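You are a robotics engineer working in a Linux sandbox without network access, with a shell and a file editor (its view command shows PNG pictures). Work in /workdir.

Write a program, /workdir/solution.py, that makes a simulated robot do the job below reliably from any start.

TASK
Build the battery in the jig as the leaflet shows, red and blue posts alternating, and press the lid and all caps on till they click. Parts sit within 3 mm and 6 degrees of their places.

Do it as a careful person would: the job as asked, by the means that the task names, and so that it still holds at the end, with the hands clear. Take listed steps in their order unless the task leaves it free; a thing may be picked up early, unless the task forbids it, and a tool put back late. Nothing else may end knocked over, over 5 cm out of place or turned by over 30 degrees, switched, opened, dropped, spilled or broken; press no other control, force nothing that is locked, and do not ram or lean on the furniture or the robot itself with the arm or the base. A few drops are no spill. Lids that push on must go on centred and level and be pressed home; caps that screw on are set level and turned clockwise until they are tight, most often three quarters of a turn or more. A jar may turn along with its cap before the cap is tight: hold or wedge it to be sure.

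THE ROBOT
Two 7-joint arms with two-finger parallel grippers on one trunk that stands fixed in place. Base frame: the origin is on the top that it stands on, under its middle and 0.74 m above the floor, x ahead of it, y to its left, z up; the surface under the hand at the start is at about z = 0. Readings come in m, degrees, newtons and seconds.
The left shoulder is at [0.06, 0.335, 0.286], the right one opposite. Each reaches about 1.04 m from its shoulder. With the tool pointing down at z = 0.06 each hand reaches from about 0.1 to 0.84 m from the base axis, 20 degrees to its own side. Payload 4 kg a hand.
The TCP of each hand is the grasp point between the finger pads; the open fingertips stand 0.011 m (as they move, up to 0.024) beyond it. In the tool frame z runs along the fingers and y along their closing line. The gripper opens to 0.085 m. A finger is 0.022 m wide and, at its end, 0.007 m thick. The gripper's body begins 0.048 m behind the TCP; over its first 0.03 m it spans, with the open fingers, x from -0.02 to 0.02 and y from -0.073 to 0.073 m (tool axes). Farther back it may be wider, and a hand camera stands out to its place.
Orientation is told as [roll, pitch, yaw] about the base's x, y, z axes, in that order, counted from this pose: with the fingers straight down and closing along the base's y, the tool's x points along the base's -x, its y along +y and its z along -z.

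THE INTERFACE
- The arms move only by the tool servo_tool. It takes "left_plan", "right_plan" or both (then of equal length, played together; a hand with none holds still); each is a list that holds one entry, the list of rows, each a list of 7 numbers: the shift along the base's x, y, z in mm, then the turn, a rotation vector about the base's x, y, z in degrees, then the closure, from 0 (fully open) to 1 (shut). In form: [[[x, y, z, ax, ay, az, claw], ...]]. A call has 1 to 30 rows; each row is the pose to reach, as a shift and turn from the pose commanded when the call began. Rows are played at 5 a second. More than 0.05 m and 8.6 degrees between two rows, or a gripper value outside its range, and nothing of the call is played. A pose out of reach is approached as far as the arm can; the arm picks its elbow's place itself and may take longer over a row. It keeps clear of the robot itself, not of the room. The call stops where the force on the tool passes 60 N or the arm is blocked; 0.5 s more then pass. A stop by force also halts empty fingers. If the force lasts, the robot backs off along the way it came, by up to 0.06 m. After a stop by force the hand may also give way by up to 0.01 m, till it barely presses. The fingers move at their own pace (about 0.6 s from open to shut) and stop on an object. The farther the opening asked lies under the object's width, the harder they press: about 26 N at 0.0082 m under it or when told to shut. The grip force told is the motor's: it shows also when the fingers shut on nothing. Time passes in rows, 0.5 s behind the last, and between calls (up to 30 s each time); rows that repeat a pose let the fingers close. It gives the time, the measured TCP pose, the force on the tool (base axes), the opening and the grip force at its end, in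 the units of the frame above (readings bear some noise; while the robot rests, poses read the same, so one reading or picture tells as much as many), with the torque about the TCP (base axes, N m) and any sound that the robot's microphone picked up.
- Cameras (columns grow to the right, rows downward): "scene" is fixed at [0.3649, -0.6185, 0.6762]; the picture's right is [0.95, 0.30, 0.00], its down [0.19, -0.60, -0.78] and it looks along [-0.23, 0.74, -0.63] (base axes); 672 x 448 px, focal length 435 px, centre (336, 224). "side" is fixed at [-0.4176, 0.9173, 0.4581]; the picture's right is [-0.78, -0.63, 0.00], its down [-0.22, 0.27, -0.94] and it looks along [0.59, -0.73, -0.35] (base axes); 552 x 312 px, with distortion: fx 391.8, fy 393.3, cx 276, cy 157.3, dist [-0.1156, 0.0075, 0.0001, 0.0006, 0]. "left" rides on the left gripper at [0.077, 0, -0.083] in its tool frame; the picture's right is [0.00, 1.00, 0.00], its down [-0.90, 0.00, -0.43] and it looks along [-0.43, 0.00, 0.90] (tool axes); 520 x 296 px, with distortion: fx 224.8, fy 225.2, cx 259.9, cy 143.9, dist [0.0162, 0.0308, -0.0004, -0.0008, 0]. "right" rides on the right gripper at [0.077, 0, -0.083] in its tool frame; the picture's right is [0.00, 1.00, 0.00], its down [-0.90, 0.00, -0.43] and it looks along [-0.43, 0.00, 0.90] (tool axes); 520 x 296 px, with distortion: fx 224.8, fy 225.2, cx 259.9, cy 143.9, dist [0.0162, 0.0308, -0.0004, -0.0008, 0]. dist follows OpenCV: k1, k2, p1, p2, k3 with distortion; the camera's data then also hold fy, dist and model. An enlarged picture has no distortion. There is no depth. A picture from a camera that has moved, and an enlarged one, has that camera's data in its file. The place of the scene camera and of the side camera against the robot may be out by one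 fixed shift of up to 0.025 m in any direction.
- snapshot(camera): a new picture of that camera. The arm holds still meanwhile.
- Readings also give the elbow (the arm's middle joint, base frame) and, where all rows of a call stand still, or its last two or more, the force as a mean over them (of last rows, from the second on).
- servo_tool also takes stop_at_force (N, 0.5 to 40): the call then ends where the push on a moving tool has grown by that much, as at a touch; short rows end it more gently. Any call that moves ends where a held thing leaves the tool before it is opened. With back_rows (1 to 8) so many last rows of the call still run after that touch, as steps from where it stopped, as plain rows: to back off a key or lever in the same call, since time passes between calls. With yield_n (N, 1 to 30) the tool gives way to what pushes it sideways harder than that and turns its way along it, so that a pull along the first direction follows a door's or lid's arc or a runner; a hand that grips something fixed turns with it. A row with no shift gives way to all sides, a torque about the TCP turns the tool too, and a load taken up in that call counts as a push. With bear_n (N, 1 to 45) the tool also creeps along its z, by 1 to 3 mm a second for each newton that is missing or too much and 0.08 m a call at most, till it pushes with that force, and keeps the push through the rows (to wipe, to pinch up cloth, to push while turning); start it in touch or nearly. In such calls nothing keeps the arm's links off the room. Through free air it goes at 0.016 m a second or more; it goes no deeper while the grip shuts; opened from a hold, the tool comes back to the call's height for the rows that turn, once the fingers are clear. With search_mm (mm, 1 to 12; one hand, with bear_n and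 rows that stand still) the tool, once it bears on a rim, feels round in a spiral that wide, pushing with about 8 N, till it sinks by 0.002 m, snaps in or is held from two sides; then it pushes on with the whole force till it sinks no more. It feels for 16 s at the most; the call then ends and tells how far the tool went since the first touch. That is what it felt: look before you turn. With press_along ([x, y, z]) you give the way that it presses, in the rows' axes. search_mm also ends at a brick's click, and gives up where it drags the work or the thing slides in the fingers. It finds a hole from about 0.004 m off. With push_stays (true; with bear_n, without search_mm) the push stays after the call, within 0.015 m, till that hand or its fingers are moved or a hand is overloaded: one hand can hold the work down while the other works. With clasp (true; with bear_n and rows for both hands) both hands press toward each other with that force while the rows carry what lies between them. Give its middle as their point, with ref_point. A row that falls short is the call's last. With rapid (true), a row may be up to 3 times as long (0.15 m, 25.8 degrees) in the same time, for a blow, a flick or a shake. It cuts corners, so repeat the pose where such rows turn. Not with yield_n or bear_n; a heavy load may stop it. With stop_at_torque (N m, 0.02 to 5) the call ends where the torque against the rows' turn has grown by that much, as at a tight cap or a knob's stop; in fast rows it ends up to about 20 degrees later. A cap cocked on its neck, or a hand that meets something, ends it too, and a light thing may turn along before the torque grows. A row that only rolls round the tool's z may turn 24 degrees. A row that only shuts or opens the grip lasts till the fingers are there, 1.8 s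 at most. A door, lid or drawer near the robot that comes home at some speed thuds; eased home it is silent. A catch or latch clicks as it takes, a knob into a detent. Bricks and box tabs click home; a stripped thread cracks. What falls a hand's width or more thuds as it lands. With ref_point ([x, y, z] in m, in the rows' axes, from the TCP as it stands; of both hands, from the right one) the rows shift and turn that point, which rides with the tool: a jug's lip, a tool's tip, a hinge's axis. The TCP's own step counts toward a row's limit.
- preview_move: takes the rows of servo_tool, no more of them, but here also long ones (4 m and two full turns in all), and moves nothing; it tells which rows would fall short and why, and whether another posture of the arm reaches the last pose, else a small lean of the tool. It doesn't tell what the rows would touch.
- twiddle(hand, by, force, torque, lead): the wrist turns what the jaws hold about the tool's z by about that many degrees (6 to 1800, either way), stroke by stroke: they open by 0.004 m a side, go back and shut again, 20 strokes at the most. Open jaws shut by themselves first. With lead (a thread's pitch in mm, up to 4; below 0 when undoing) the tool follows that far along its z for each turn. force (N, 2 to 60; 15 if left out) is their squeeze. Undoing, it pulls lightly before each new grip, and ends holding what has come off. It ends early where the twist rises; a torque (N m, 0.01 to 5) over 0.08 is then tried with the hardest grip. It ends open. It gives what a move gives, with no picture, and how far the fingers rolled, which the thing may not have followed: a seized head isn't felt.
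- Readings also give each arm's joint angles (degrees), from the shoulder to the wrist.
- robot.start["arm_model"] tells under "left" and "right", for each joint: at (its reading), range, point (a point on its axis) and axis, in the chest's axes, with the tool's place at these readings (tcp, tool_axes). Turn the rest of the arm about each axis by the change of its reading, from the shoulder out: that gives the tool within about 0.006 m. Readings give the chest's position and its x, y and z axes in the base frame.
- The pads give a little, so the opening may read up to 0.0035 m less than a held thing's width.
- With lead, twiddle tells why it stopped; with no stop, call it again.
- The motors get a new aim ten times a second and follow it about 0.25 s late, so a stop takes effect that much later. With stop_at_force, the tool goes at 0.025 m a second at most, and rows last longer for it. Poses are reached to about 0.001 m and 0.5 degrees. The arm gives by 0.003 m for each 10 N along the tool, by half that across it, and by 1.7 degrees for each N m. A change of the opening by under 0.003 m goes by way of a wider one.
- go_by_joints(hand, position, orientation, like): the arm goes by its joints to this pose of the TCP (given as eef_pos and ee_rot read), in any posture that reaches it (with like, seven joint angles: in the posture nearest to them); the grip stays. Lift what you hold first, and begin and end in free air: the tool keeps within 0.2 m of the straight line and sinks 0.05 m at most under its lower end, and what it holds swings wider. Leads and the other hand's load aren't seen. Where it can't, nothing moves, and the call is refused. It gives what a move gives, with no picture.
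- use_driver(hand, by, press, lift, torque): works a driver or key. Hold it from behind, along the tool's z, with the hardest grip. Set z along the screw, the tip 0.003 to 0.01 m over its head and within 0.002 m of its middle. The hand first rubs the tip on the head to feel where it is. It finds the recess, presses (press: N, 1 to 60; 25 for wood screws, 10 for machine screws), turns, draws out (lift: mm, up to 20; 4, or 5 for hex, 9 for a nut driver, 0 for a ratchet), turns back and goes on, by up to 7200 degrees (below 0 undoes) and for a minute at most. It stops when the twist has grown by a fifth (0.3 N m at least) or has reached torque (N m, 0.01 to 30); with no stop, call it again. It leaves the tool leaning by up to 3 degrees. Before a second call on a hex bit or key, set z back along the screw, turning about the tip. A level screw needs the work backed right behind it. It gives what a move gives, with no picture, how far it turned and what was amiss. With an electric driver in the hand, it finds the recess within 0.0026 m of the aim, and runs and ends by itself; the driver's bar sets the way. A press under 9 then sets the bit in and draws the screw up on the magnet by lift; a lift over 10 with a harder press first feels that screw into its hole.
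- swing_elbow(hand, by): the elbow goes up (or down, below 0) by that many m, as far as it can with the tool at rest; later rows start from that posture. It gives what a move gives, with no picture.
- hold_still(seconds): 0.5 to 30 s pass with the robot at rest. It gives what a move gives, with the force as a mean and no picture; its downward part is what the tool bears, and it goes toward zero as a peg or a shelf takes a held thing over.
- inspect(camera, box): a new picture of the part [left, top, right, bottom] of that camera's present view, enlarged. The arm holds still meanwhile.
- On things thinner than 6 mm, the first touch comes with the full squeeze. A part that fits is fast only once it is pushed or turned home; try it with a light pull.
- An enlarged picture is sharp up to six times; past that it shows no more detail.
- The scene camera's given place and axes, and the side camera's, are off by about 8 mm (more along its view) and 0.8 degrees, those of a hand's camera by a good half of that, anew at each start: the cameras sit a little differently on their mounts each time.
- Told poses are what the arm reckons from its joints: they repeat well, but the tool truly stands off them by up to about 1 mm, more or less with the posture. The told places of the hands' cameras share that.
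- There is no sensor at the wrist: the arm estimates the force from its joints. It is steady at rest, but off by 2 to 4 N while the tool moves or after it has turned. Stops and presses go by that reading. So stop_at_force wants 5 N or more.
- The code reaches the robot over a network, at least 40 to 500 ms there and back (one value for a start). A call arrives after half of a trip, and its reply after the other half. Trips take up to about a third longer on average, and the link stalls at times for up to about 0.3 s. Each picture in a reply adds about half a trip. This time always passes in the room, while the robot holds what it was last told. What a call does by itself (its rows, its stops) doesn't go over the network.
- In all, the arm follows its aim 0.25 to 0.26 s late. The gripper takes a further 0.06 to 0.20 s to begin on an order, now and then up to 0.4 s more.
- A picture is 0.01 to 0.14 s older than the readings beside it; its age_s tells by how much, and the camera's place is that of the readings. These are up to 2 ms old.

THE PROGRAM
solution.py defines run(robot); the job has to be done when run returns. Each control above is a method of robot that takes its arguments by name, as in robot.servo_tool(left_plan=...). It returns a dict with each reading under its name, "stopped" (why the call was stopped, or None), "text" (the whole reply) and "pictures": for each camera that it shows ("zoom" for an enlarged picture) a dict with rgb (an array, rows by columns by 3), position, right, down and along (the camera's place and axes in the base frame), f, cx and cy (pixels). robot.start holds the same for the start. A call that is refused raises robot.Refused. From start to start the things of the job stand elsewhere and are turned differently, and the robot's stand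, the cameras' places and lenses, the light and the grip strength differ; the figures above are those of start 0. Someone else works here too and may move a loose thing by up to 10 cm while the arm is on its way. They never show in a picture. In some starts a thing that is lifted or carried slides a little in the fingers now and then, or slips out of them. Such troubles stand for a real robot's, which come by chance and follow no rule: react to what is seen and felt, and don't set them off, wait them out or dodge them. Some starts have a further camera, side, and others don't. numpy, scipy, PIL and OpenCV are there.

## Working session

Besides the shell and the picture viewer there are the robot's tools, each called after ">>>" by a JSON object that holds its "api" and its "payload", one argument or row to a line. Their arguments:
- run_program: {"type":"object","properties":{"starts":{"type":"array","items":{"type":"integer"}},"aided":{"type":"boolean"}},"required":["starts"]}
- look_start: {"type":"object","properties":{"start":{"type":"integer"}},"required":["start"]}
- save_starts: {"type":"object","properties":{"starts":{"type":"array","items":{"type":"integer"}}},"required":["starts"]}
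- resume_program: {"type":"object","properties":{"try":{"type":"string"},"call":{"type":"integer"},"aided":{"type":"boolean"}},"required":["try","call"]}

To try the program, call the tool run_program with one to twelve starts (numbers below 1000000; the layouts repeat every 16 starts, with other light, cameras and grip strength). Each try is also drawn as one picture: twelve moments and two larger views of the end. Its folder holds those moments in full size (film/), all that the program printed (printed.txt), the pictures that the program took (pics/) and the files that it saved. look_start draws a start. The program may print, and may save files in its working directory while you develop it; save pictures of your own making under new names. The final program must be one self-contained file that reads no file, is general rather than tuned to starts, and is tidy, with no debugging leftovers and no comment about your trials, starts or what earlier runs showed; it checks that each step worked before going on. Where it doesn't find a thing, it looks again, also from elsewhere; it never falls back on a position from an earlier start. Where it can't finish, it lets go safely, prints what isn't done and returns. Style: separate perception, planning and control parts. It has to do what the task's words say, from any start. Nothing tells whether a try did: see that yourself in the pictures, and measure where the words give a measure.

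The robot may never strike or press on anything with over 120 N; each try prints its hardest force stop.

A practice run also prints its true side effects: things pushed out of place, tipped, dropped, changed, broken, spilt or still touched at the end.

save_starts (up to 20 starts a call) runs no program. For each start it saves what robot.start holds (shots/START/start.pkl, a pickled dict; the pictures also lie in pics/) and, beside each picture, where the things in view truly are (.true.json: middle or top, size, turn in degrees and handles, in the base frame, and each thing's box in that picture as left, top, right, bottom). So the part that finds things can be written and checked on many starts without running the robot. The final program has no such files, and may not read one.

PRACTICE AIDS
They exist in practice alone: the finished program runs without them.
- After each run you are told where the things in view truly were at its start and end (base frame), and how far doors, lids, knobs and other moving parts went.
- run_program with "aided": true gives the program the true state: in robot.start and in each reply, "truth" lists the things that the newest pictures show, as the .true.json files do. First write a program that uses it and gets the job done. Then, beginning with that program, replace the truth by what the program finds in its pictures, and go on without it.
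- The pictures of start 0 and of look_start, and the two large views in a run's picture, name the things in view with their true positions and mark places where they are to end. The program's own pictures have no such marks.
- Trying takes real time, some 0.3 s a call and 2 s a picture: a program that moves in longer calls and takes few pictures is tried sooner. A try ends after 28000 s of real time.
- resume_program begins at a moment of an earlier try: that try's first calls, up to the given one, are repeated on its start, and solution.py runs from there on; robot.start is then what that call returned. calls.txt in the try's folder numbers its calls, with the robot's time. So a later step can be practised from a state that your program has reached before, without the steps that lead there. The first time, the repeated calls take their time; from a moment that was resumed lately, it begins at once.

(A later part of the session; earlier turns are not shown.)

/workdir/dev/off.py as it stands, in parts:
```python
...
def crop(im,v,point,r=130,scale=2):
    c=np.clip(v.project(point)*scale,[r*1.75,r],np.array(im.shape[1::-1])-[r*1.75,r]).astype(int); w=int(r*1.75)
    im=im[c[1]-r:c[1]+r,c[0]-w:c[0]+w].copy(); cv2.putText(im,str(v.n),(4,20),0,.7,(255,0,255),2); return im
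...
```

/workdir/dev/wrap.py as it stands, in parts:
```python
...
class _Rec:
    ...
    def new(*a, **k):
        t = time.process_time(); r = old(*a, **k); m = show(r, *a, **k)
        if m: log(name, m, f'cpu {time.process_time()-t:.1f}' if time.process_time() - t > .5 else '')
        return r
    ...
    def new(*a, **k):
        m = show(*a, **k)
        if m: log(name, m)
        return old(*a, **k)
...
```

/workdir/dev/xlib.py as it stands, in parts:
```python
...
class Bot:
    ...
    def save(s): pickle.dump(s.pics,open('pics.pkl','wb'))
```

>>> {"api": "run_program", "payload": {
  "starts": [147,148,149,150,151,152,153,154,155,156,157,158]
}}

```text
start 147: the program ran to its end; ended at 1238 s after 569 calls; force stops 0; side effects: none; picture: runs/041_start147/film.png
truly, at the start (base frame, m): plate group middle [0.17, 0.31, 0.05], turned -90.0 degrees; plate group middle [0.17, 0.262, 0.05], turned -90.0 degrees; plate group middle [0.17, 0.214, 0.05], turned -90.0 degrees; plate group middle [0.17, 0.166, 0.05], turned -90.0 degrees; plate group middle [0.17, 0.118, 0.05], turned -90.0 degrees; plate group middle [0.17, 0.07, 0.05], turned -90.0 degrees; cell link middle [0.016, -0.223, 0.005], turned 172.0 degrees; cell link middle [0.154, 0.031, 0.005], turned 1.0 degrees; cell link middle [0.255, -0.581, 0.005], turned -89.0 degrees; cell link middle [0.289, 0.054, 0.005], turned 147.0 degrees; cell link middle [0.101, -0.086, 0.005], turned 72.0 degrees; battery lid middle [0.371, -0.459, 0.02], turned -177.0 degrees; vent cap middle [0.179, -0.304, 0.017], turned -3.0 degrees; vent cap middle [0.086, -0.193, 0.011], turned -81.0 degrees; vent cap middle [0.019, -0.566, 0.011], turned -28.0 degrees; vent cap middle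 [0.09, -0.152, 0.011], turned -127.0 degrees
truly, at the end (base frame, m): plate group middle [0.2, -0.162, 0.055], turned 90.0 degrees; plate group middle [0.201, -0.113, 0.055], turned 90.0 degrees; plate group middle [0.201, -0.063, 0.055], turned 90.0 degrees; plate group middle [0.201, -0.137, 0.055], turned -90.0 degrees; plate group middle [0.201, -0.088, 0.055], turned -90.0 degrees; plate group middle [0.201, -0.039, 0.055], turned -90.0 degrees; cell link middle [0.178, -0.076, 0.091], turned 89.0 degrees; cell link middle [0.223, -0.15, 0.091], turned -92.0 degrees; cell link middle [0.223, -0.101, 0.091], turned 90.0 degrees; cell link middle [0.224, -0.051, 0.091], turned 90.0 degrees; battery lid middle [0.2, -0.1, 0.097], turned -90.0 degrees; vent cap middle [0.206, -0.088, 0.118], turned 8.0 degrees; vent cap middle [0.207, -0.064, 0.118], turned 9.0 degrees; vent cap middle [0.206, -0.113, 0.118], turned -153.0 degrees; vent cap middle [0.206, -0.162, 0.118], turned 10.0 degrees; vent cap middle [0.206, -0.137, 0.118], turned -180.0 degrees
cell link 3-4: a cell link has slipped out of the fingers
vent cap of cell 6: a vent cap has slipped out of the fingers
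The battery is built.

start 148: the program ran to its end; ended at 1301 s after 555 calls; force stops 0; side effects: none; picture: runs/041_start148/film.png
truly, at the start (base frame, m): plate group middle [0.17, 0.61, 0.05], turned -90.0 degrees; plate group middle [0.17, 0.562, 0.05], turned -90.0 degrees; plate group middle [0.17, 0.514, 0.05], turned -90.0 degrees; plate group middle [0.17, 0.466, 0.05], turned -90.0 degrees; plate group middle [0.17, 0.418, 0.05], turned -90.0 degrees; plate group middle [0.17, 0.37, 0.05], turned -90.0 degrees; cell link middle [0.306, 0.303, 0.005], turned 109.0 degrees; cell link middle [0.008, 0.177, 0.005], turned 62.0 degrees; cell link middle [0.343, 0.15, 0.005], turned 76.0 degrees; cell link middle [0.289, -0.125, 0.005], turned -169.0 degrees; cell link middle [0.354, -0.006, 0.005], turned -161.0 degrees; battery lid middle [0.395, -0.127, 0.02], turned 93.0 degrees; vent cap middle [0.144, 0.099, 0.019], turned -171.0 degrees; vent cap middle [0.223, 0.027, 0.017], turned 159.0 degrees; vent cap middle [0.286, -0.173, 0.011], turned 119.0 degrees; vent cap middle [0.06, 0.213, 0.011], turned 159.0 degrees
truly, at the end (base frame, m): plate group middle [0.2, 0.213, 0.055], turned -90.0 degrees; plate group middle [0.199, 0.262, 0.055], turned -90.0 degrees; plate group middle [0.2, 0.164, 0.055], turned -90.0 degrees; plate group middle [0.199, 0.237, 0.055], turned 90.0 degrees; plate group middle [0.2, 0.188, 0.055], turned 90.0 degrees; plate group middle [0.199, 0.139, 0.055], turned 90.0 degrees; cell link middle [0.177, 0.177, 0.091], turned 90.0 degrees; cell link middle [0.222, 0.152, 0.091], turned -90.0 degrees; cell link middle [0.221, 0.201, 0.091], turned 91.0 degrees; cell link middle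 [0.177, 0.226, 0.091], turned 90.0 degrees; cell link middle [0.222, 0.249, 0.091], turned -90.0 degrees; battery lid middle [0.2, 0.201, 0.097], turned -90.0 degrees; vent cap middle [0.206, 0.213, 0.118], turned -168.0 degrees; vent cap middle [0.206, 0.237, 0.118], turned 166.0 degrees; vent cap middle [0.206, 0.188, 0.118], turned 148.0 degrees; vent cap middle [0.206, 0.164, 0.118], turned 137.0 degrees
plate group in cell 6: the part does not show in the fingers as it should
plate group in cell 6: a plate group is not where it was
The battery is built.

start 149: the program ran to its end; ended at 1104 s after 484 calls; force stops 0; side effects: none; picture: runs/041_start149/film.png
truly, at the start (base frame, m): plate group middle [0.17, 0.31, 0.05], turned -90.0 degrees; plate group middle [0.17, 0.262, 0.05], turned -90.0 degrees; plate group middle [0.17, 0.214, 0.05], turned -90.0 degrees; plate group middle [0.17, 0.166, 0.05], turned -90.0 degrees; plate group middle [0.17, 0.118, 0.05], turned -90.0 degrees; plate group middle [0.17, 0.07, 0.05], turned -90.0 degrees; cell link middle [0.272, -0.439, 0.005], turned 88.0 degrees; cell link middle [0.065, -0.154, 0.005], turned -82.0 degrees; cell link middle [0.037, -0.587, 0.005], turned -106.0 degrees; cell link middle [0.217, -0.469, 0.005], turned -54.0 degrees; cell link middle [0.225, -0.353, 0.005], turned 59.0 degrees; battery lid middle [0.408, -0.42, 0.02], turned 88.0 degrees; vent cap middle [0.072, -0.019, 0.011], turned 26.0 degrees; vent cap middle [0.33, -0.192, 0.011], turned -107.0 degrees; vent cap middle [0.335, -0.148, 0.011], turned -19.0 degrees; vent cap middle [0.389, -0.277, 0.011], turned 56.0 degrees
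truly, at the end (base frame, m): plate group middle [0.201, -0.161, 0.055], turned 90.0 degrees; plate group middle [0.2, -0.112, 0.055], turned 90.0 degrees; plate group middle [0.2, -0.063, 0.055], turned 90.0 degrees; plate group middle [0.199, -0.137, 0.055], turned -90.0 degrees; plate group middle [0.2, -0.087, 0.055], turned -90.0 degrees; plate group middle [0.201, -0.038, 0.055], turned -90.0 degrees; cell link middle [0.222, -0.149, 0.091], turned 93.0 degrees; cell link middle [0.222, -0.099, 0.091], turned -90.0 degrees; cell link middle [0.178, -0.075, 0.091], turned 90.0 degrees; cell link middle [0.178, -0.124, 0.091], turned 91.0 degrees; battery lid middle [0.2, -0.099, 0.098], turned -90.0 degrees; vent cap middle [0.207, -0.16, 0.12], turned -172.0 degrees; vent cap middle [0.206, -0.087, 0.119], turned -111.0 degrees; vent cap middle [0.206, -0.062, 0.119], turned 9.0 degrees; vent cap middle [0.206, -0.038, 0.118], turned 115.0 degrees; vent cap middle [0.206, -0.111, 0.12], turned -129.0 degrees
The battery is built.

start 150: the program ran to its end; ended at 1003 s after 458 calls; force stops 0; side effects: none; picture: runs/041_start150/film.png
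truly, at the start (base frame, m): plate group middle [0.17, 0.21, 0.05], turned -90.0 degrees; plate group middle [0.17, 0.162, 0.05], turned -90.0 degrees; plate group middle [0.17, 0.114, 0.05], turned -90.0 degrees; plate group middle [0.17, 0.066, 0.05], turned -90.0 degrees; plate group middle [0.17, 0.018, 0.05], turned -90.0 degrees; plate group middle [0.17, -0.03, 0.05], turned -90.0 degrees; cell link middle [0.32, -0.31, 0.005], turned 168.0 degrees; cell link middle [0.164, -0.426, 0.005], turned 155.0 degrees; cell link middle [0.074, -0.141, 0.005], turned -59.0 degrees; cell link middle [0.317, -0.199, 0.005], turned -122.0 degrees; cell link middle [0.042, -0.246, 0.005], turned -94.0 degrees; battery lid middle [0.334, -0.56, 0.02], turned -68.0 degrees; vent cap middle [0.026, -0.171, 0.011], turned 165.0 degrees; vent cap middle [0.203, -0.631, 0.011], turned 95.0 degrees; vent cap middle [0.139, -0.684, 0.011], turned -153.0 degrees; vent cap middle [0.028, -0.627, 0.011], turned 14.0 degrees
truly, at the end (base frame, m): plate group middle [0.199, -0.261, 0.055], turned 90.0 degrees; plate group middle [0.2, -0.212, 0.055], turned 90.0 degrees; plate group middle [0.2, -0.164, 0.055], turned 90.0 degrees; plate group middle [0.2, -0.237, 0.055], turned -90.0 degrees; plate group middle [0.2, -0.188, 0.055], turned -90.0 degrees; plate group middle [0.2, -0.139, 0.055], turned -90.0 degrees; cell link middle [0.222, -0.2, 0.091], turned 90.0 degrees; cell link middle [0.177, -0.225, 0.091], turned 90.0 degrees; cell link middle [0.221, -0.152, 0.091], turned -90.0 degrees; cell link middle [0.222, -0.25, 0.091], turned -90.0 degrees; cell link middle [0.177, -0.175, 0.091], turned -90.0 degrees; battery lid middle [0.2, -0.2, 0.097], turned -90.0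 degrees; vent cap middle [0.206, -0.139, 0.118], turned -171.0 degrees; vent cap middle [0.206, -0.188, 0.118], turned 146.0 degrees; vent cap middle [0.206, -0.164, 0.118], turned 82.0 degrees; vent cap middle [0.206, -0.213, 0.118], turned 97.0 degrees
The battery is built.

start 151: the program ran to its end; ended at 942 s after 464 calls; force stops 0; side effects: none; picture: runs/041_start151/film.png
truly, at the start (base frame, m): plate group middle [0.17, 0.21, 0.05], turned -90.0 degrees; plate group middle [0.17, 0.162, 0.05], turned -90.0 degrees; plate group middle [0.17, 0.114, 0.05], turned -90.0 degrees; plate group middle [0.17, 0.066, 0.05], turned -90.0 degrees; plate group middle [0.17, 0.018, 0.05], turned -90.0 degrees; plate group middle [0.17, -0.03, 0.05], turned -90.0 degrees; cell link middle [0.19, -0.576, 0.005], turned 109.0 degrees; cell link middle [0.116, -0.094, 0.01], turned -57.0 degrees; cell link middle [0.315, -0.28, 0.005], turned -79.0 degrees; cell link middle [0.052, -0.183, 0.005], turned -2.0 degrees; cell link middle [0.202, -0.49, 0.005], turned -90.0 degrees; battery lid middle [0.275, -0.522, 0.02], turned -88.0 degrees; vent cap middle [0.088, -0.252, 0.011], turned -155.0 degrees; vent cap middle [0.048, -0.691, 0.011], turned -89.0 degrees; vent cap middle [0.102, -0.416, 0.011], turned -148.0 degrees; vent cap middle [0.436, -0.515, 0.011], turned -85.0 degrees
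truly, at the end (base frame, m): plate group middle [0.2, -0.262, 0.055], turned 90.0 degrees; plate group middle [0.2, -0.212, 0.055], turned 90.0 degrees; plate group middle [0.2, -0.164, 0.055], turned 90.0 degrees; plate group middle [0.201, -0.236, 0.055], turned -90.0 degrees; plate group middle [0.2, -0.188, 0.055], turned -90.0 degrees; plate group middle [0.2, -0.139, 0.055], turned -90.0 degrees; cell link middle [0.179, -0.225, 0.091], turned -90.0 degrees; cell link middle [0.222, -0.249, 0.091], turned -90.0 degrees; cell link middle [0.223, -0.151, 0.091], turned 90.0 degrees; cell link middle [0.178, -0.176, 0.091], turned 89.0 degrees; battery lid middle [0.201, -0.201, 0.097], turned -90.0 degrees; vent cap middle [0.207, -0.237, 0.118], turned 146.0 degrees; vent cap middle [0.207, -0.188, 0.118], turned -8.0 degrees; vent cap middle [0.207, -0.213, 0.118], turned -4.0 degrees; vent cap middle [0.206, -0.164, 0.118], turned -48.0 degrees; vent cap middle [0.206, -0.139, 0.118], turned -167.0 degrees
cell link 3-4: a cell link is not where it was
The battery is built.

start 152: the program ran to its end; ended at 1401 s after 536 calls; force stops 0; side effects: none; picture: runs/041_start152/film.png
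truly, at the start (base frame, m): plate group middle [0.17, 0.61, 0.05], turned -90.0 degrees; plate group middle [0.17, 0.562, 0.05], turned -90.0 degrees; plate group middle [0.17, 0.514, 0.05], turned -90.0 degrees; plate group middle [0.17, 0.466, 0.05], turned -90.0 degrees; plate group middle [0.17, 0.418, 0.05], turned -90.0 degrees; plate group middle [0.17, 0.37, 0.05], turned -90.0 degrees; cell link middle [0.023, -0.202, 0.005], turned -153.0 degrees; cell link middle [0.307, 0.201, 0.005], turned -87.0 degrees; cell link middle [0.004, -0.148, 0.005], turned -37.0 degrees; cell link middle [0.154, -0.254, 0.008], turned -80.0 degrees; cell link middle [0.353, -0.059, 0.005], turned 155.0 degrees; battery lid middle [0.375, -0.213, 0.02], turned 10.0 degrees; vent cap middle [0.263, 0.033, 0.017], turned -71.0 degrees; vent cap middle [0.057, 0.193, 0.011], turned -100.0 degrees; vent cap middle [0.224, -0.066, 0.011], turned 27.0 degrees; vent cap middle [0.004, 0.115, 0.011], turned 113.0 degrees
truly, at the end (base frame, m): plate group middle [0.199, 0.261, 0.055], turned -90.0 degrees; plate group middle [0.2, 0.213, 0.055], turned -89.0 degrees; plate group middle [0.199, 0.163, 0.055], turned -90.0 degrees; plate group middle [0.201, 0.237, 0.055], turned 90.0 degrees; plate group middle [0.199, 0.189, 0.055], turned 90.0 degrees; plate group middle [0.201, 0.139, 0.055], turned 90.0 degrees; cell link middle [0.222, 0.201, 0.091], turned 90.0 degrees; cell link middle [0.176, 0.175, 0.091], turned -90.0 degrees; cell link middle [0.222, 0.151, 0.091], turned 91.0 degrees; cell link middle [0.179, 0.224, 0.091], turned 91.0 degrees; cell link middle [0.222, 0.25, 0.091], turned -90.0 degrees; battery lid middle [0.2, 0.201, 0.097], turned -90.0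 degrees; vent cap middle [0.206, 0.213, 0.118], turned -63.0 degrees; vent cap middle [0.206, 0.188, 0.118], turned -132.0 degrees; vent cap middle [0.206, 0.164, 0.118], turned 27.0 degrees; vent cap middle [0.206, 0.237, 0.118], turned 89.0 degrees
plate group in cell 4: the part came down on something
plate group in cell 6: the part does not show in the fingers as it should
The battery is built.

start 153: the program ran to its end; ended at 1223 s after 512 calls; force stops 0; side effects: none; picture: runs/041_start153/film.png
truly, at the start (base frame, m): plate group middle [0.17, 0.31, 0.05], turned -90.0 degrees; plate group middle [0.17, 0.262, 0.05], turned -90.0 degrees; plate group middle [0.17, 0.214, 0.05], turned -90.0 degrees; plate group middle [0.17, 0.166, 0.05], turned -90.0 degrees; plate group middle [0.17, 0.118, 0.05], turned -90.0 degrees; plate group middle [0.17, 0.07, 0.05], turned -90.0 degrees; cell link middle [0.144, -0.225, 0.008], turned 172.0 degrees; cell link middle [0.307, 0.057, 0.005], turned -12.0 degrees; cell link middle [0.042, -0.127, 0.005], turned -58.0 degrees; cell link middle [0.225, -0.232, 0.008], turned 178.0 degrees; cell link middle [0.32, -0.098, 0.005], turned -60.0 degrees; battery lid middle [0.348, -0.52, 0.02], turned 120.0 degrees; vent cap middle [0.281, -0.163, 0.011], turned 149.0 degrees; vent cap middle [0.024, -0.461, 0.011], turned 4.0 degrees; vent cap middle [0.347, -0.232, 0.011], turned 98.0 degrees; vent cap middle [0.139, -0.307, 0.017], turned 99.0 degrees
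truly, at the end (base frame, m): plate group middle [0.2, -0.161, 0.055], turned 90.0 degrees; plate group middle [0.2, -0.112, 0.055], turned 91.0 degrees; plate group middle [0.2, -0.063, 0.055], turned 90.0 degrees; plate group middle [0.2, -0.137, 0.055], turned -90.0 degrees; plate group middle [0.201, -0.087, 0.055], turned -90.0 degrees; plate group middle [0.201, -0.039, 0.055], turned -90.0 degrees; cell link middle [0.178, -0.124, 0.091], turned 90.0 degrees; cell link middle [0.222, -0.051, 0.091], turned -90.0 degrees; cell link middle [0.222, -0.1, 0.091], turned -90.0 degrees; cell link middle [0.178, -0.076, 0.091], turned 91.0 degrees; cell link middle [0.223, -0.149, 0.091], turned -90.0 degrees; battery lid middle [0.2, -0.1, 0.097], turned -90.0 degrees; vent cap middle [0.206, -0.064, 0.118], turned 93.0 degrees; vent cap middle [0.206, -0.162, 0.118], turned -150.0 degrees; vent cap middle [0.206, -0.039, 0.118], turned 92.0 degrees; vent cap middle [0.206, -0.137, 0.118], turned 22.0 degrees
blue terminal cap: a blue terminal cap is not where it was
The battery is built.

start 154: the program ran to its end; ended at 1032 s after 472 calls; force stops 0; side effects: none; picture: runs/041_start154/film.png
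truly, at the start (base frame, m): plate group middle [0.17, 0.21, 0.05], turned -90.0 degrees; plate group middle [0.17, 0.162, 0.05], turned -90.0 degrees; plate group middle [0.17, 0.114, 0.05], turned -90.0 degrees; plate group middle [0.17, 0.066, 0.05], turned -90.0 degrees; plate group middle [0.17, 0.018, 0.05], turned -90.0 degrees; plate group middle [0.17, -0.03, 0.05], turned -90.0 degrees; cell link middle [0.31, -0.273, 0.005], turned -35.0 degrees; cell link middle [0.178, -0.083, 0.01], turned 83.0 degrees; cell link middle [0.241, -0.483, 0.005], turned -132.0 degrees; cell link middle [0.012, -0.63, 0.005], turned -28.0 degrees; cell link middle [0.014, -0.164, 0.005], turned 144.0 degrees; battery lid middle [0.274, -0.669, 0.02], turned 88.0 degrees; vent cap middle [0.095, -0.196, 0.011], turned 13.0 degrees; vent cap middle [0.232, -0.55, 0.011], turned -139.0 degrees; vent cap middle [0.089, -0.267, 0.011], turned 98.0 degrees; vent cap middle [0.322, -0.324, 0.011], turned -34.0 degrees
truly, at the end (base frame, m): plate group middle [0.2, -0.261, 0.055], turned 90.0 degrees; plate group middle [0.2, -0.212, 0.055], turned 90.0 degrees; plate group middle [0.201, -0.164, 0.055], turned 90.0 degrees; plate group middle [0.2, -0.237, 0.055], turned -90.0 degrees; plate group middle [0.2, -0.188, 0.055], turned -90.0 degrees; plate group middle [0.2, -0.139, 0.055], turned -90.0 degrees; cell link middle [0.223, -0.201, 0.091], turned -90.0 degrees; cell link middle [0.222, -0.249, 0.091], turned 90.0 degrees; cell link middle [0.178, -0.225, 0.091], turned -89.0 degrees; cell link middle [0.178, -0.175, 0.091], turned 90.0 degrees; cell link middle [0.222, -0.152, 0.091], turned -90.0 degrees; battery lid middle [0.2, -0.2, 0.097], turned -90.0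 degrees; vent cap middle [0.206, -0.164, 0.118], turned 88.0 degrees; vent cap middle [0.206, -0.213, 0.118], turned -59.0 degrees; vent cap middle [0.207, -0.262, 0.118], turned -41.0 degrees; vent cap middle [0.206, -0.139, 0.118], turned -41.0 degrees
blue terminal cap: a blue terminal cap is not where it was
The battery is built.

start 155: the program ran to its end; ended at 1153 s after 520 calls; force stops 0; side effects: none; picture: runs/041_start155/film.png
truly, at the start (base frame, m): plate group middle [0.17, 0.61, 0.05], turned -90.0 degrees; plate group middle [0.17, 0.562, 0.05], turned -90.0 degrees; plate group middle [0.17, 0.514, 0.05], turned -90.0 degrees; plate group middle [0.17, 0.466, 0.05], turned -90.0 degrees; plate group middle [0.17, 0.418, 0.05], turned -90.0 degrees; plate group middle [0.17, 0.37, 0.05], turned -90.0 degrees; cell link middle [0.091, 0.119, 0.005], turned -157.0 degrees; cell link middle [0.057, 0.232, 0.005], turned 0.0 degrees; cell link middle [0.333, 0.268, 0.005], turned 128.0 degrees; cell link middle [0.048, 0.173, 0.005], turned -140.0 degrees; cell link middle [0.295, 0.331, 0.005], turned -20.0 degrees; battery lid middle [0.269, -0.124, 0.02], turned -90.0 degrees; vent cap middle [0.355, -0.065, 0.011], turned -101.0 degrees; vent cap middle [-0.003, -0.217, 0.011], turned 115.0 degrees; vent cap middle [0.305, 0.158, 0.011], turned 94.0 degrees; vent cap middle [0.037, -0.194, 0.011], turned 68.0 degrees
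truly, at the end (base frame, m): plate group middle [0.199, 0.262, 0.055], turned -90.0 degrees; plate group middle [0.2, 0.213, 0.055], turned -90.0 degrees; plate group middle [0.2, 0.164, 0.055], turned -90.0 degrees; plate group middle [0.201, 0.237, 0.055], turned 90.0 degrees; plate group middle [0.2, 0.188, 0.055], turned 90.0 degrees; plate group middle [0.2, 0.14, 0.055], turned 90.0 degrees; cell link middle [0.222, 0.153, 0.091], turned 90.0 degrees; cell link middle [0.177, 0.177, 0.091], turned -90.0 degrees; cell link middle [0.222, 0.201, 0.091], turned 90.0 degrees; cell link middle [0.222, 0.249, 0.091], turned -90.0 degrees; cell link middle [0.178, 0.225, 0.091], turned -90.0 degrees; battery lid middle [0.2, 0.2, 0.097], turned -90.0 degrees; vent cap middle [0.206, 0.213, 0.118], turned -75.0 degrees; vent cap middle [0.206, 0.237, 0.118], turned 152.0 degrees; vent cap middle [0.206, 0.164, 0.118], turned 163.0 degrees; vent cap middle [0.206, 0.188, 0.118], turned -39.0 degrees
plate group in cell 6: the part came down on something
plate group in cell 6: the part came down on something
The battery is built.

start 156: the program ran to its end; ended at 934 s after 465 calls; force stops 0; side effects: none; picture: runs/041_start156/film.png
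truly, at the start (base frame, m): plate group middle [0.17, 0.21, 0.05], turned -90.0 degrees; plate group middle [0.17, 0.162, 0.05], turned -90.0 degrees; plate group middle [0.17, 0.114, 0.05], turned -90.0 degrees; plate group middle [0.17, 0.066, 0.05], turned -90.0 degrees; plate group middle [0.17, 0.018, 0.05], turned -90.0 degrees; plate group middle [0.17, -0.03, 0.05], turned -90.0 degrees; cell link middle [0.244, -0.375, 0.019], turned 46.0 degrees; cell link middle [0.199, -0.503, 0.005], turned 46.0 degrees; cell link middle [0.168, -0.32, 0.008], turned -171.0 degrees; cell link middle [0.0, -0.573, 0.005], turned 135.0 degrees; cell link middle [0.358, -0.267, 0.005], turned 175.0 degrees; battery lid middle [0.338, -0.509, 0.02], turned -175.0 degrees; vent cap middle [0.094, -0.22, 0.011], turned 147.0 degrees; vent cap middle [0.039, -0.196, 0.011], turned 107.0 degrees; vent cap middle [0.019, -0.674, 0.011], turned 125.0 degrees; vent cap middle [0.124, -0.73, 0.011], turned -98.0 degrees
truly, at the end (base frame, m): plate group middle [0.2, -0.261, 0.055], turned 90.0 degrees; plate group middle [0.2, -0.213, 0.055], turned 90.0 degrees; plate group middle [0.199, -0.164, 0.055], turned 90.0 degrees; plate group middle [0.201, -0.237, 0.055], turned -90.0 degrees; plate group middle [0.2, -0.187, 0.055], turned -90.0 degrees; plate group middle [0.2, -0.139, 0.055], turned -90.0 degrees; cell link middle [0.222, -0.2, 0.091], turned 91.0 degrees; cell link middle [0.178, -0.175, 0.091], turned -90.0 degrees; cell link middle [0.178, -0.225, 0.091], turned 90.0 degrees; cell link middle [0.222, -0.249, 0.091], turned -90.0 degrees; cell link middle [0.222, -0.152, 0.091], turned -90.0 degrees; battery lid middle [0.2, -0.2, 0.097], turned -90.0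 degrees; vent cap middle [0.207, -0.261, 0.118], turned 87.0 degrees; vent cap middle [0.206, -0.163, 0.118], turned 144.0 degrees; vent cap middle [0.206, -0.212, 0.118], turned -150.0 degrees; vent cap middle [0.206, -0.188, 0.118], turned 6.0 degrees
cell link 4-5: a cell link is not where it was
The battery is built.

start 157: the program ran to its end; ended at 1182 s after 569 calls; force stops 0; side effects: none; picture: runs/041_start157/film.png
truly, at the start (base frame, m): plate group middle [0.17, 0.31, 0.05], turned -90.0 degrees; plate group middle [0.17, 0.262, 0.05], turned -90.0 degrees; plate group middle [0.17, 0.214, 0.05], turned -90.0 degrees; plate group middle [0.17, 0.166, 0.05], turned -90.0 degrees; plate group middle [0.17, 0.118, 0.05], turned -90.0 degrees; plate group middle [0.17, 0.07, 0.05], turned -90.0 degrees; cell link middle [0.295, -0.335, 0.005], turned 68.0 degrees; cell link middle [0.078, -0.14, 0.005], turned 63.0 degrees; cell link middle [0.219, 0.019, 0.01], turned -45.0 degrees; cell link middle [0.022, -0.145, 0.005], turned -113.0 degrees; cell link middle [0.302, 0.06, 0.005], turned -51.0 degrees; battery lid middle [0.392, -0.447, 0.02], turned 19.0 degrees; vent cap middle [0.237, -0.362, 0.011], turned -156.0 degrees; vent cap middle [0.135, -0.274, 0.017], turned 97.0 degrees; vent cap middle [0.022, -0.4, 0.011], turned -32.0 degrees; vent cap middle [0.267, -0.469, 0.011], turned 129.0 degrees
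truly, at the end (base frame, m): plate group middle [0.2, -0.161, 0.055], turned 90.0 degrees; plate group middle [0.2, -0.112, 0.055], turned 90.0 degrees; plate group middle [0.2, -0.063, 0.055], turned 90.0 degrees; plate group middle [0.201, -0.136, 0.055], turned -90.0 degrees; plate group middle [0.201, -0.038, 0.055], turned -90.0 degrees; plate group middle [0.2, -0.087, 0.055], turned -90.0 degrees; cell link middle [0.222, -0.149, 0.091], turned 89.0 degrees; cell link middle [0.178, -0.076, 0.091], turned 90.0 degrees; cell link middle [0.178, -0.124, 0.091], turned -90.0 degrees; cell link middle [0.222, -0.099, 0.091], turned -90.0 degrees; cell link middle [0.223, -0.05, 0.091], turned -90.0 degrees; battery lid middle [0.2, -0.1, 0.097], turned -90.0 degrees; vent cap middle [0.206, -0.039, 0.118], turned -154.0 degrees; vent cap middle [0.206, -0.112, 0.118], turned 175.0 degrees; vent cap middle [0.206, -0.137, 0.118], turned -171.0 degrees; vent cap middle [0.206, -0.161, 0.118], turned -3.0 degrees
plate group in cell 1: a plate group has slipped out of the fingers
plate group in cell 1: a plate group has slipped out of the fingers
cell link 3-4: a cell link has slipped out of the fingers
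vent cap of cell 4: a vent cap has slipped out of the fingers
blue terminal cap: a blue terminal cap has slipped out of the fingers
The battery is built.

start 158: the program ran to its end; ended at 1146 s after 577 calls; force stops 0; side effects: none; picture: runs/041_start158/film.png
truly, at the start (base frame, m): plate group middle [0.17, 0.31, 0.05], turned -90.0 degrees; plate group middle [0.17, 0.262, 0.05], turned -90.0 degrees; plate group middle [0.17, 0.214, 0.05], turned -90.0 degrees; plate group middle [0.17, 0.166, 0.05], turned -90.0 degrees; plate group middle [0.17, 0.118, 0.05], turned -90.0 degrees; plate group middle [0.17, 0.07, 0.05], turned -90.0 degrees; cell link middle [0.307, -0.257, 0.013], turned 157.0 degrees; cell link middle [0.134, -0.066, 0.013], turned -90.0 degrees; cell link middle [0.369, -0.478, 0.005], turned 136.0 degrees; cell link middle [0.033, -0.086, 0.005], turned 55.0 degrees; cell link middle [0.087, -0.585, 0.005], turned -17.0 degrees; battery lid middle [0.269, -0.419, 0.02], turned -90.0 degrees; vent cap middle [0.302, -0.151, 0.011], turned -57.0 degrees; vent cap middle [0.086, -0.063, 0.011], turned 21.0 degrees; vent cap middle [0.018, -0.221, 0.011], turned -60.0 degrees; vent cap middle [0.157, -0.219, 0.009], turned -3.0 degrees
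truly, at the end (base frame, m): plate group middle [0.201, -0.112, 0.055], turned 90.0 degrees; plate group middle [0.2, -0.063, 0.055], turned 90.0 degrees; plate group middle [0.199, -0.162, 0.055], turned 90.0 degrees; plate group middle [0.2, -0.137, 0.055], turned -90.0 degrees; plate group middle [0.2, -0.088, 0.055], turned -90.0 degrees; plate group middle [0.2, -0.039, 0.055], turned -91.0 degrees; cell link middle [0.222, -0.052, 0.091], turned -90.0 degrees; cell link middle [0.178, -0.124, 0.091], turned 89.0 degrees; cell link middle [0.222, -0.101, 0.091], turned 90.0 degrees; cell link middle [0.179, -0.076, 0.091], turned 90.0 degrees; cell link middle [0.221, -0.149, 0.091], turned 90.0 degrees; battery lid middle [0.2, -0.1, 0.097], turned -90.0 degrees; vent cap middle [0.206, -0.063, 0.118], turned -87.0 degrees; vent cap middle [0.206, -0.137, 0.118], turned -14.0 degrees; vent cap middle [0.206, -0.112, 0.118], turned 50.0 degrees; vent cap middle [0.206, -0.161, 0.118], turned -55.0 degrees
plate group in cell 2: a plate group has slipped out of the fingers
cell link 3-4: a cell link has gone
cell link 4-5: a cell link is not where it was
The battery is built.
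```

```bash
cd /workdir; cat > dev/ends.py <<'E'
import sys,glob
from PIL import Image,ImageDraw
runs=sorted(glob.glob(f'/workdir/runs/{sys.argv[1]}_*'))
out=Image.new('RGB',(640*3,400*((len(runs)+2)//3)))
for k,r in enumerate(runs):
    im=Image.open(r+'/film.png'); w,h=im.size
    t=im.crop((0,h-400,640,h)); ImageDraw.Draw(t).text((24,4),r.split('start')[1],fill=(255,0,255))
    out.paste(t,(640*(k%3),400*(k//3)))
out.save('/workdir/tmp_ends.png')
E
python3 dev/ends.py 041; for s in 148 152 155; do echo == $s; grep -B9 -A1 "TROUBLE" runs/041_start$s/log.txt | grep -v "swing_elbow\| go \|head pan, tilt: [^|]*$" | cut -c1-165; done
```

```text
== 148
671s #278 advance plate group in cell 6
671s #278 take left plate group [169.1 371.0 6.0 yaw 0.1 tilt 0.0] w 53 lean 45 in tool [-64.2   0.   73. ]
680s #281   refit  plate group sup 0.81 [168.9 370.0 5.8 yaw -0.0 tilt 0.3] moved [-0.1 -1.  -0.2] [-0.1  0.3  0.1] 
685s #283 set_fingers 0.0 -> 51.9 F [-0.7, 1.2, 2.8] 
690s #284 advance plate group in cell 6
690s #284 put left seat [198.7 138.9 12.1 yaw 179.9 tilt 0.0] lean 45
701s #287   refit held plate group sup 0.59 NONE moved [0. 0. 0.] [ 0. -0. -0.] 
701s #287 __init__ TROUBLE the part does not show in the fingers as it should 
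701s #287 advance plate group in cell 6
701s #287 put left bench [480.0 -263.0 4.0 yaw 90.0 tilt 0.0] lean 45
716s #289   refit held plate group sup 0.59 NONE moved [0. 0. 0.] [0. 0. 0.] 
727s #291 lower off [ 0.5 -0.2 -7.3] 
728s #292 set_fingers 60.9 -> 61.2 F [-1.1, 1.8, -1.5] 
730s #294   refit  plate group sup 0.40 NONE moved [0. 0. 0.] [ 0. -0. -0.] 
730s #294 __init__ TROUBLE a plate group is not where it was 
730s #294 advance plate group in cell 6
== 152
616s #236 advance plate group in cell 4
616s #236 put left seat [199.6 188.0 12.5 yaw -180.0 tilt 0.0] lean 30
630s #241   refit held plate group sup 0.73 [198.7 186.9 107.5 yaw 179.5 tilt 1.2] moved [-1.3 -1.4 -1.3] [ 0.6 -0.7  1. ] 
630s #242   refit  case sup 0.95 [200.0 200.0 0.7 yaw 0.2 tilt 0.0] moved [ 0.5 -0.3  0.1] [ 0.1  0.  -0.1] 
640s #244   reply [0.1998, 0.1853, 0.1782] F [0.1, 2.4, -3.7] w 0.0519 stopped in row 3 (left hand): the force on the tool changed by as much as was asked; the comma
658s #245   reply [0.2005, 0.1807, 0.1763] F [0.7, 1.6, 1.2] w 0.0519 the left tool went since the first touch: [0.0002, -0.0045, -0.0013]
658s #245 __init__ TROUBLE the part came down on something 
660s #246 advance plate group in cell 4
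--
752s #279   refit  plate group sup 0.83 [170.1 369.2 5.8 yaw -0.0 tilt 0.2] moved [ 0.  -1.2 -0.2] [-0.1  0.2  0.1] 
758s #281 set_fingers 0.0 -> 51.9 F [-0.9, 2.8, -0.7] 
762s #282 advance plate group in cell 6
762s #282 put left seat [199.6 138.8 12.5 yaw -180.0 tilt 0.0] lean 45
775s #285   refit held plate group sup 0.61 NONE moved [0. 0. 0.] [0. 0. 0.] 
775s #285 __init__ TROUBLE the part does not show in the fingers as it should 
775s #285 advance plate group in cell 6
== 155
587s #257   refit held plate group sup 0.73 [199.0 149.3 108.0 yaw -179.6 tilt 8.0] moved [-0.4 10.1 -0. ] [ 0.5  8.  -0.2] 
587s #258   refit  case sup 0.98 [199.8 200.2 0.8 yaw -0.0 tilt 0.0] moved [0.2 0.3 0.7] [ 0.  0. -0.] 
587s #258 advance plate group in cell 6
587s #258 put left seat [199.6 138.5 12.2 yaw 180.0 tilt 0.0] lean 37
593s #260   refit held plate group sup 0.74 [200.2 147.6 108.9 yaw 179.6 tilt 7.2] moved [1.1 9.4 0.3] [-0.9  7.3 -0.3] 
593s #261   refit  case sup 1.00 [199.7 200.3 0.8 yaw -0.0 tilt 0.0] moved [0.1 0.3 0.6] [ 0.  0. -0.] 
601s #263   reply [0.2003, 0.1386, 0.1815] F [-0.2, -0.9, -3.0] w 0.0521 stopped in row 3 (left hand): the force on the tool changed by as much as was asked; the com
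618s #264   reply [0.2046, 0.1371, 0.1813] F [-8.3, 1.2, 7.1] w 0.0521 the left tool went since the first touch: [0.004, -0.0016, 0.0]
618s #264 __init__ TROUBLE the part came down on something 
621s #265 advance plate group in cell 6
621s #265 put left seat [199.6 138.5 12.2 yaw 180.0 tilt 0.0] lean 30
622s #267   refit held plate group sup 0.82 [199.7 141.8 110.2 yaw -179.9 tilt 2.7] moved [0.2 2.7 2.5] [-0.1  2.5 -0.2] 
622s #268   refit  case sup 1.00 [200.0 199.2 0.9 yaw 0.2 tilt 0.0] moved [ 0.4 -0.8  0.7] [ 0.1  0.  -0.2] 
626s #270   reply [0.2005, 0.1396, 0.1807] F [0.0, -0.7, -2.6] w 0.0521 stopped in row 3 (left hand): the force on the tool changed by as much as was asked; the comm
643s #271   reply [0.2011, 0.1359, 0.1809] F [2.4, 0.0, 3.8] w 0.0521 the left tool went since the first touch: [0.0006, -0.0032, 0.0001]
643s #271 __init__ TROUBLE the part came down on something 
645s #272 advance plate group in cell 6
```

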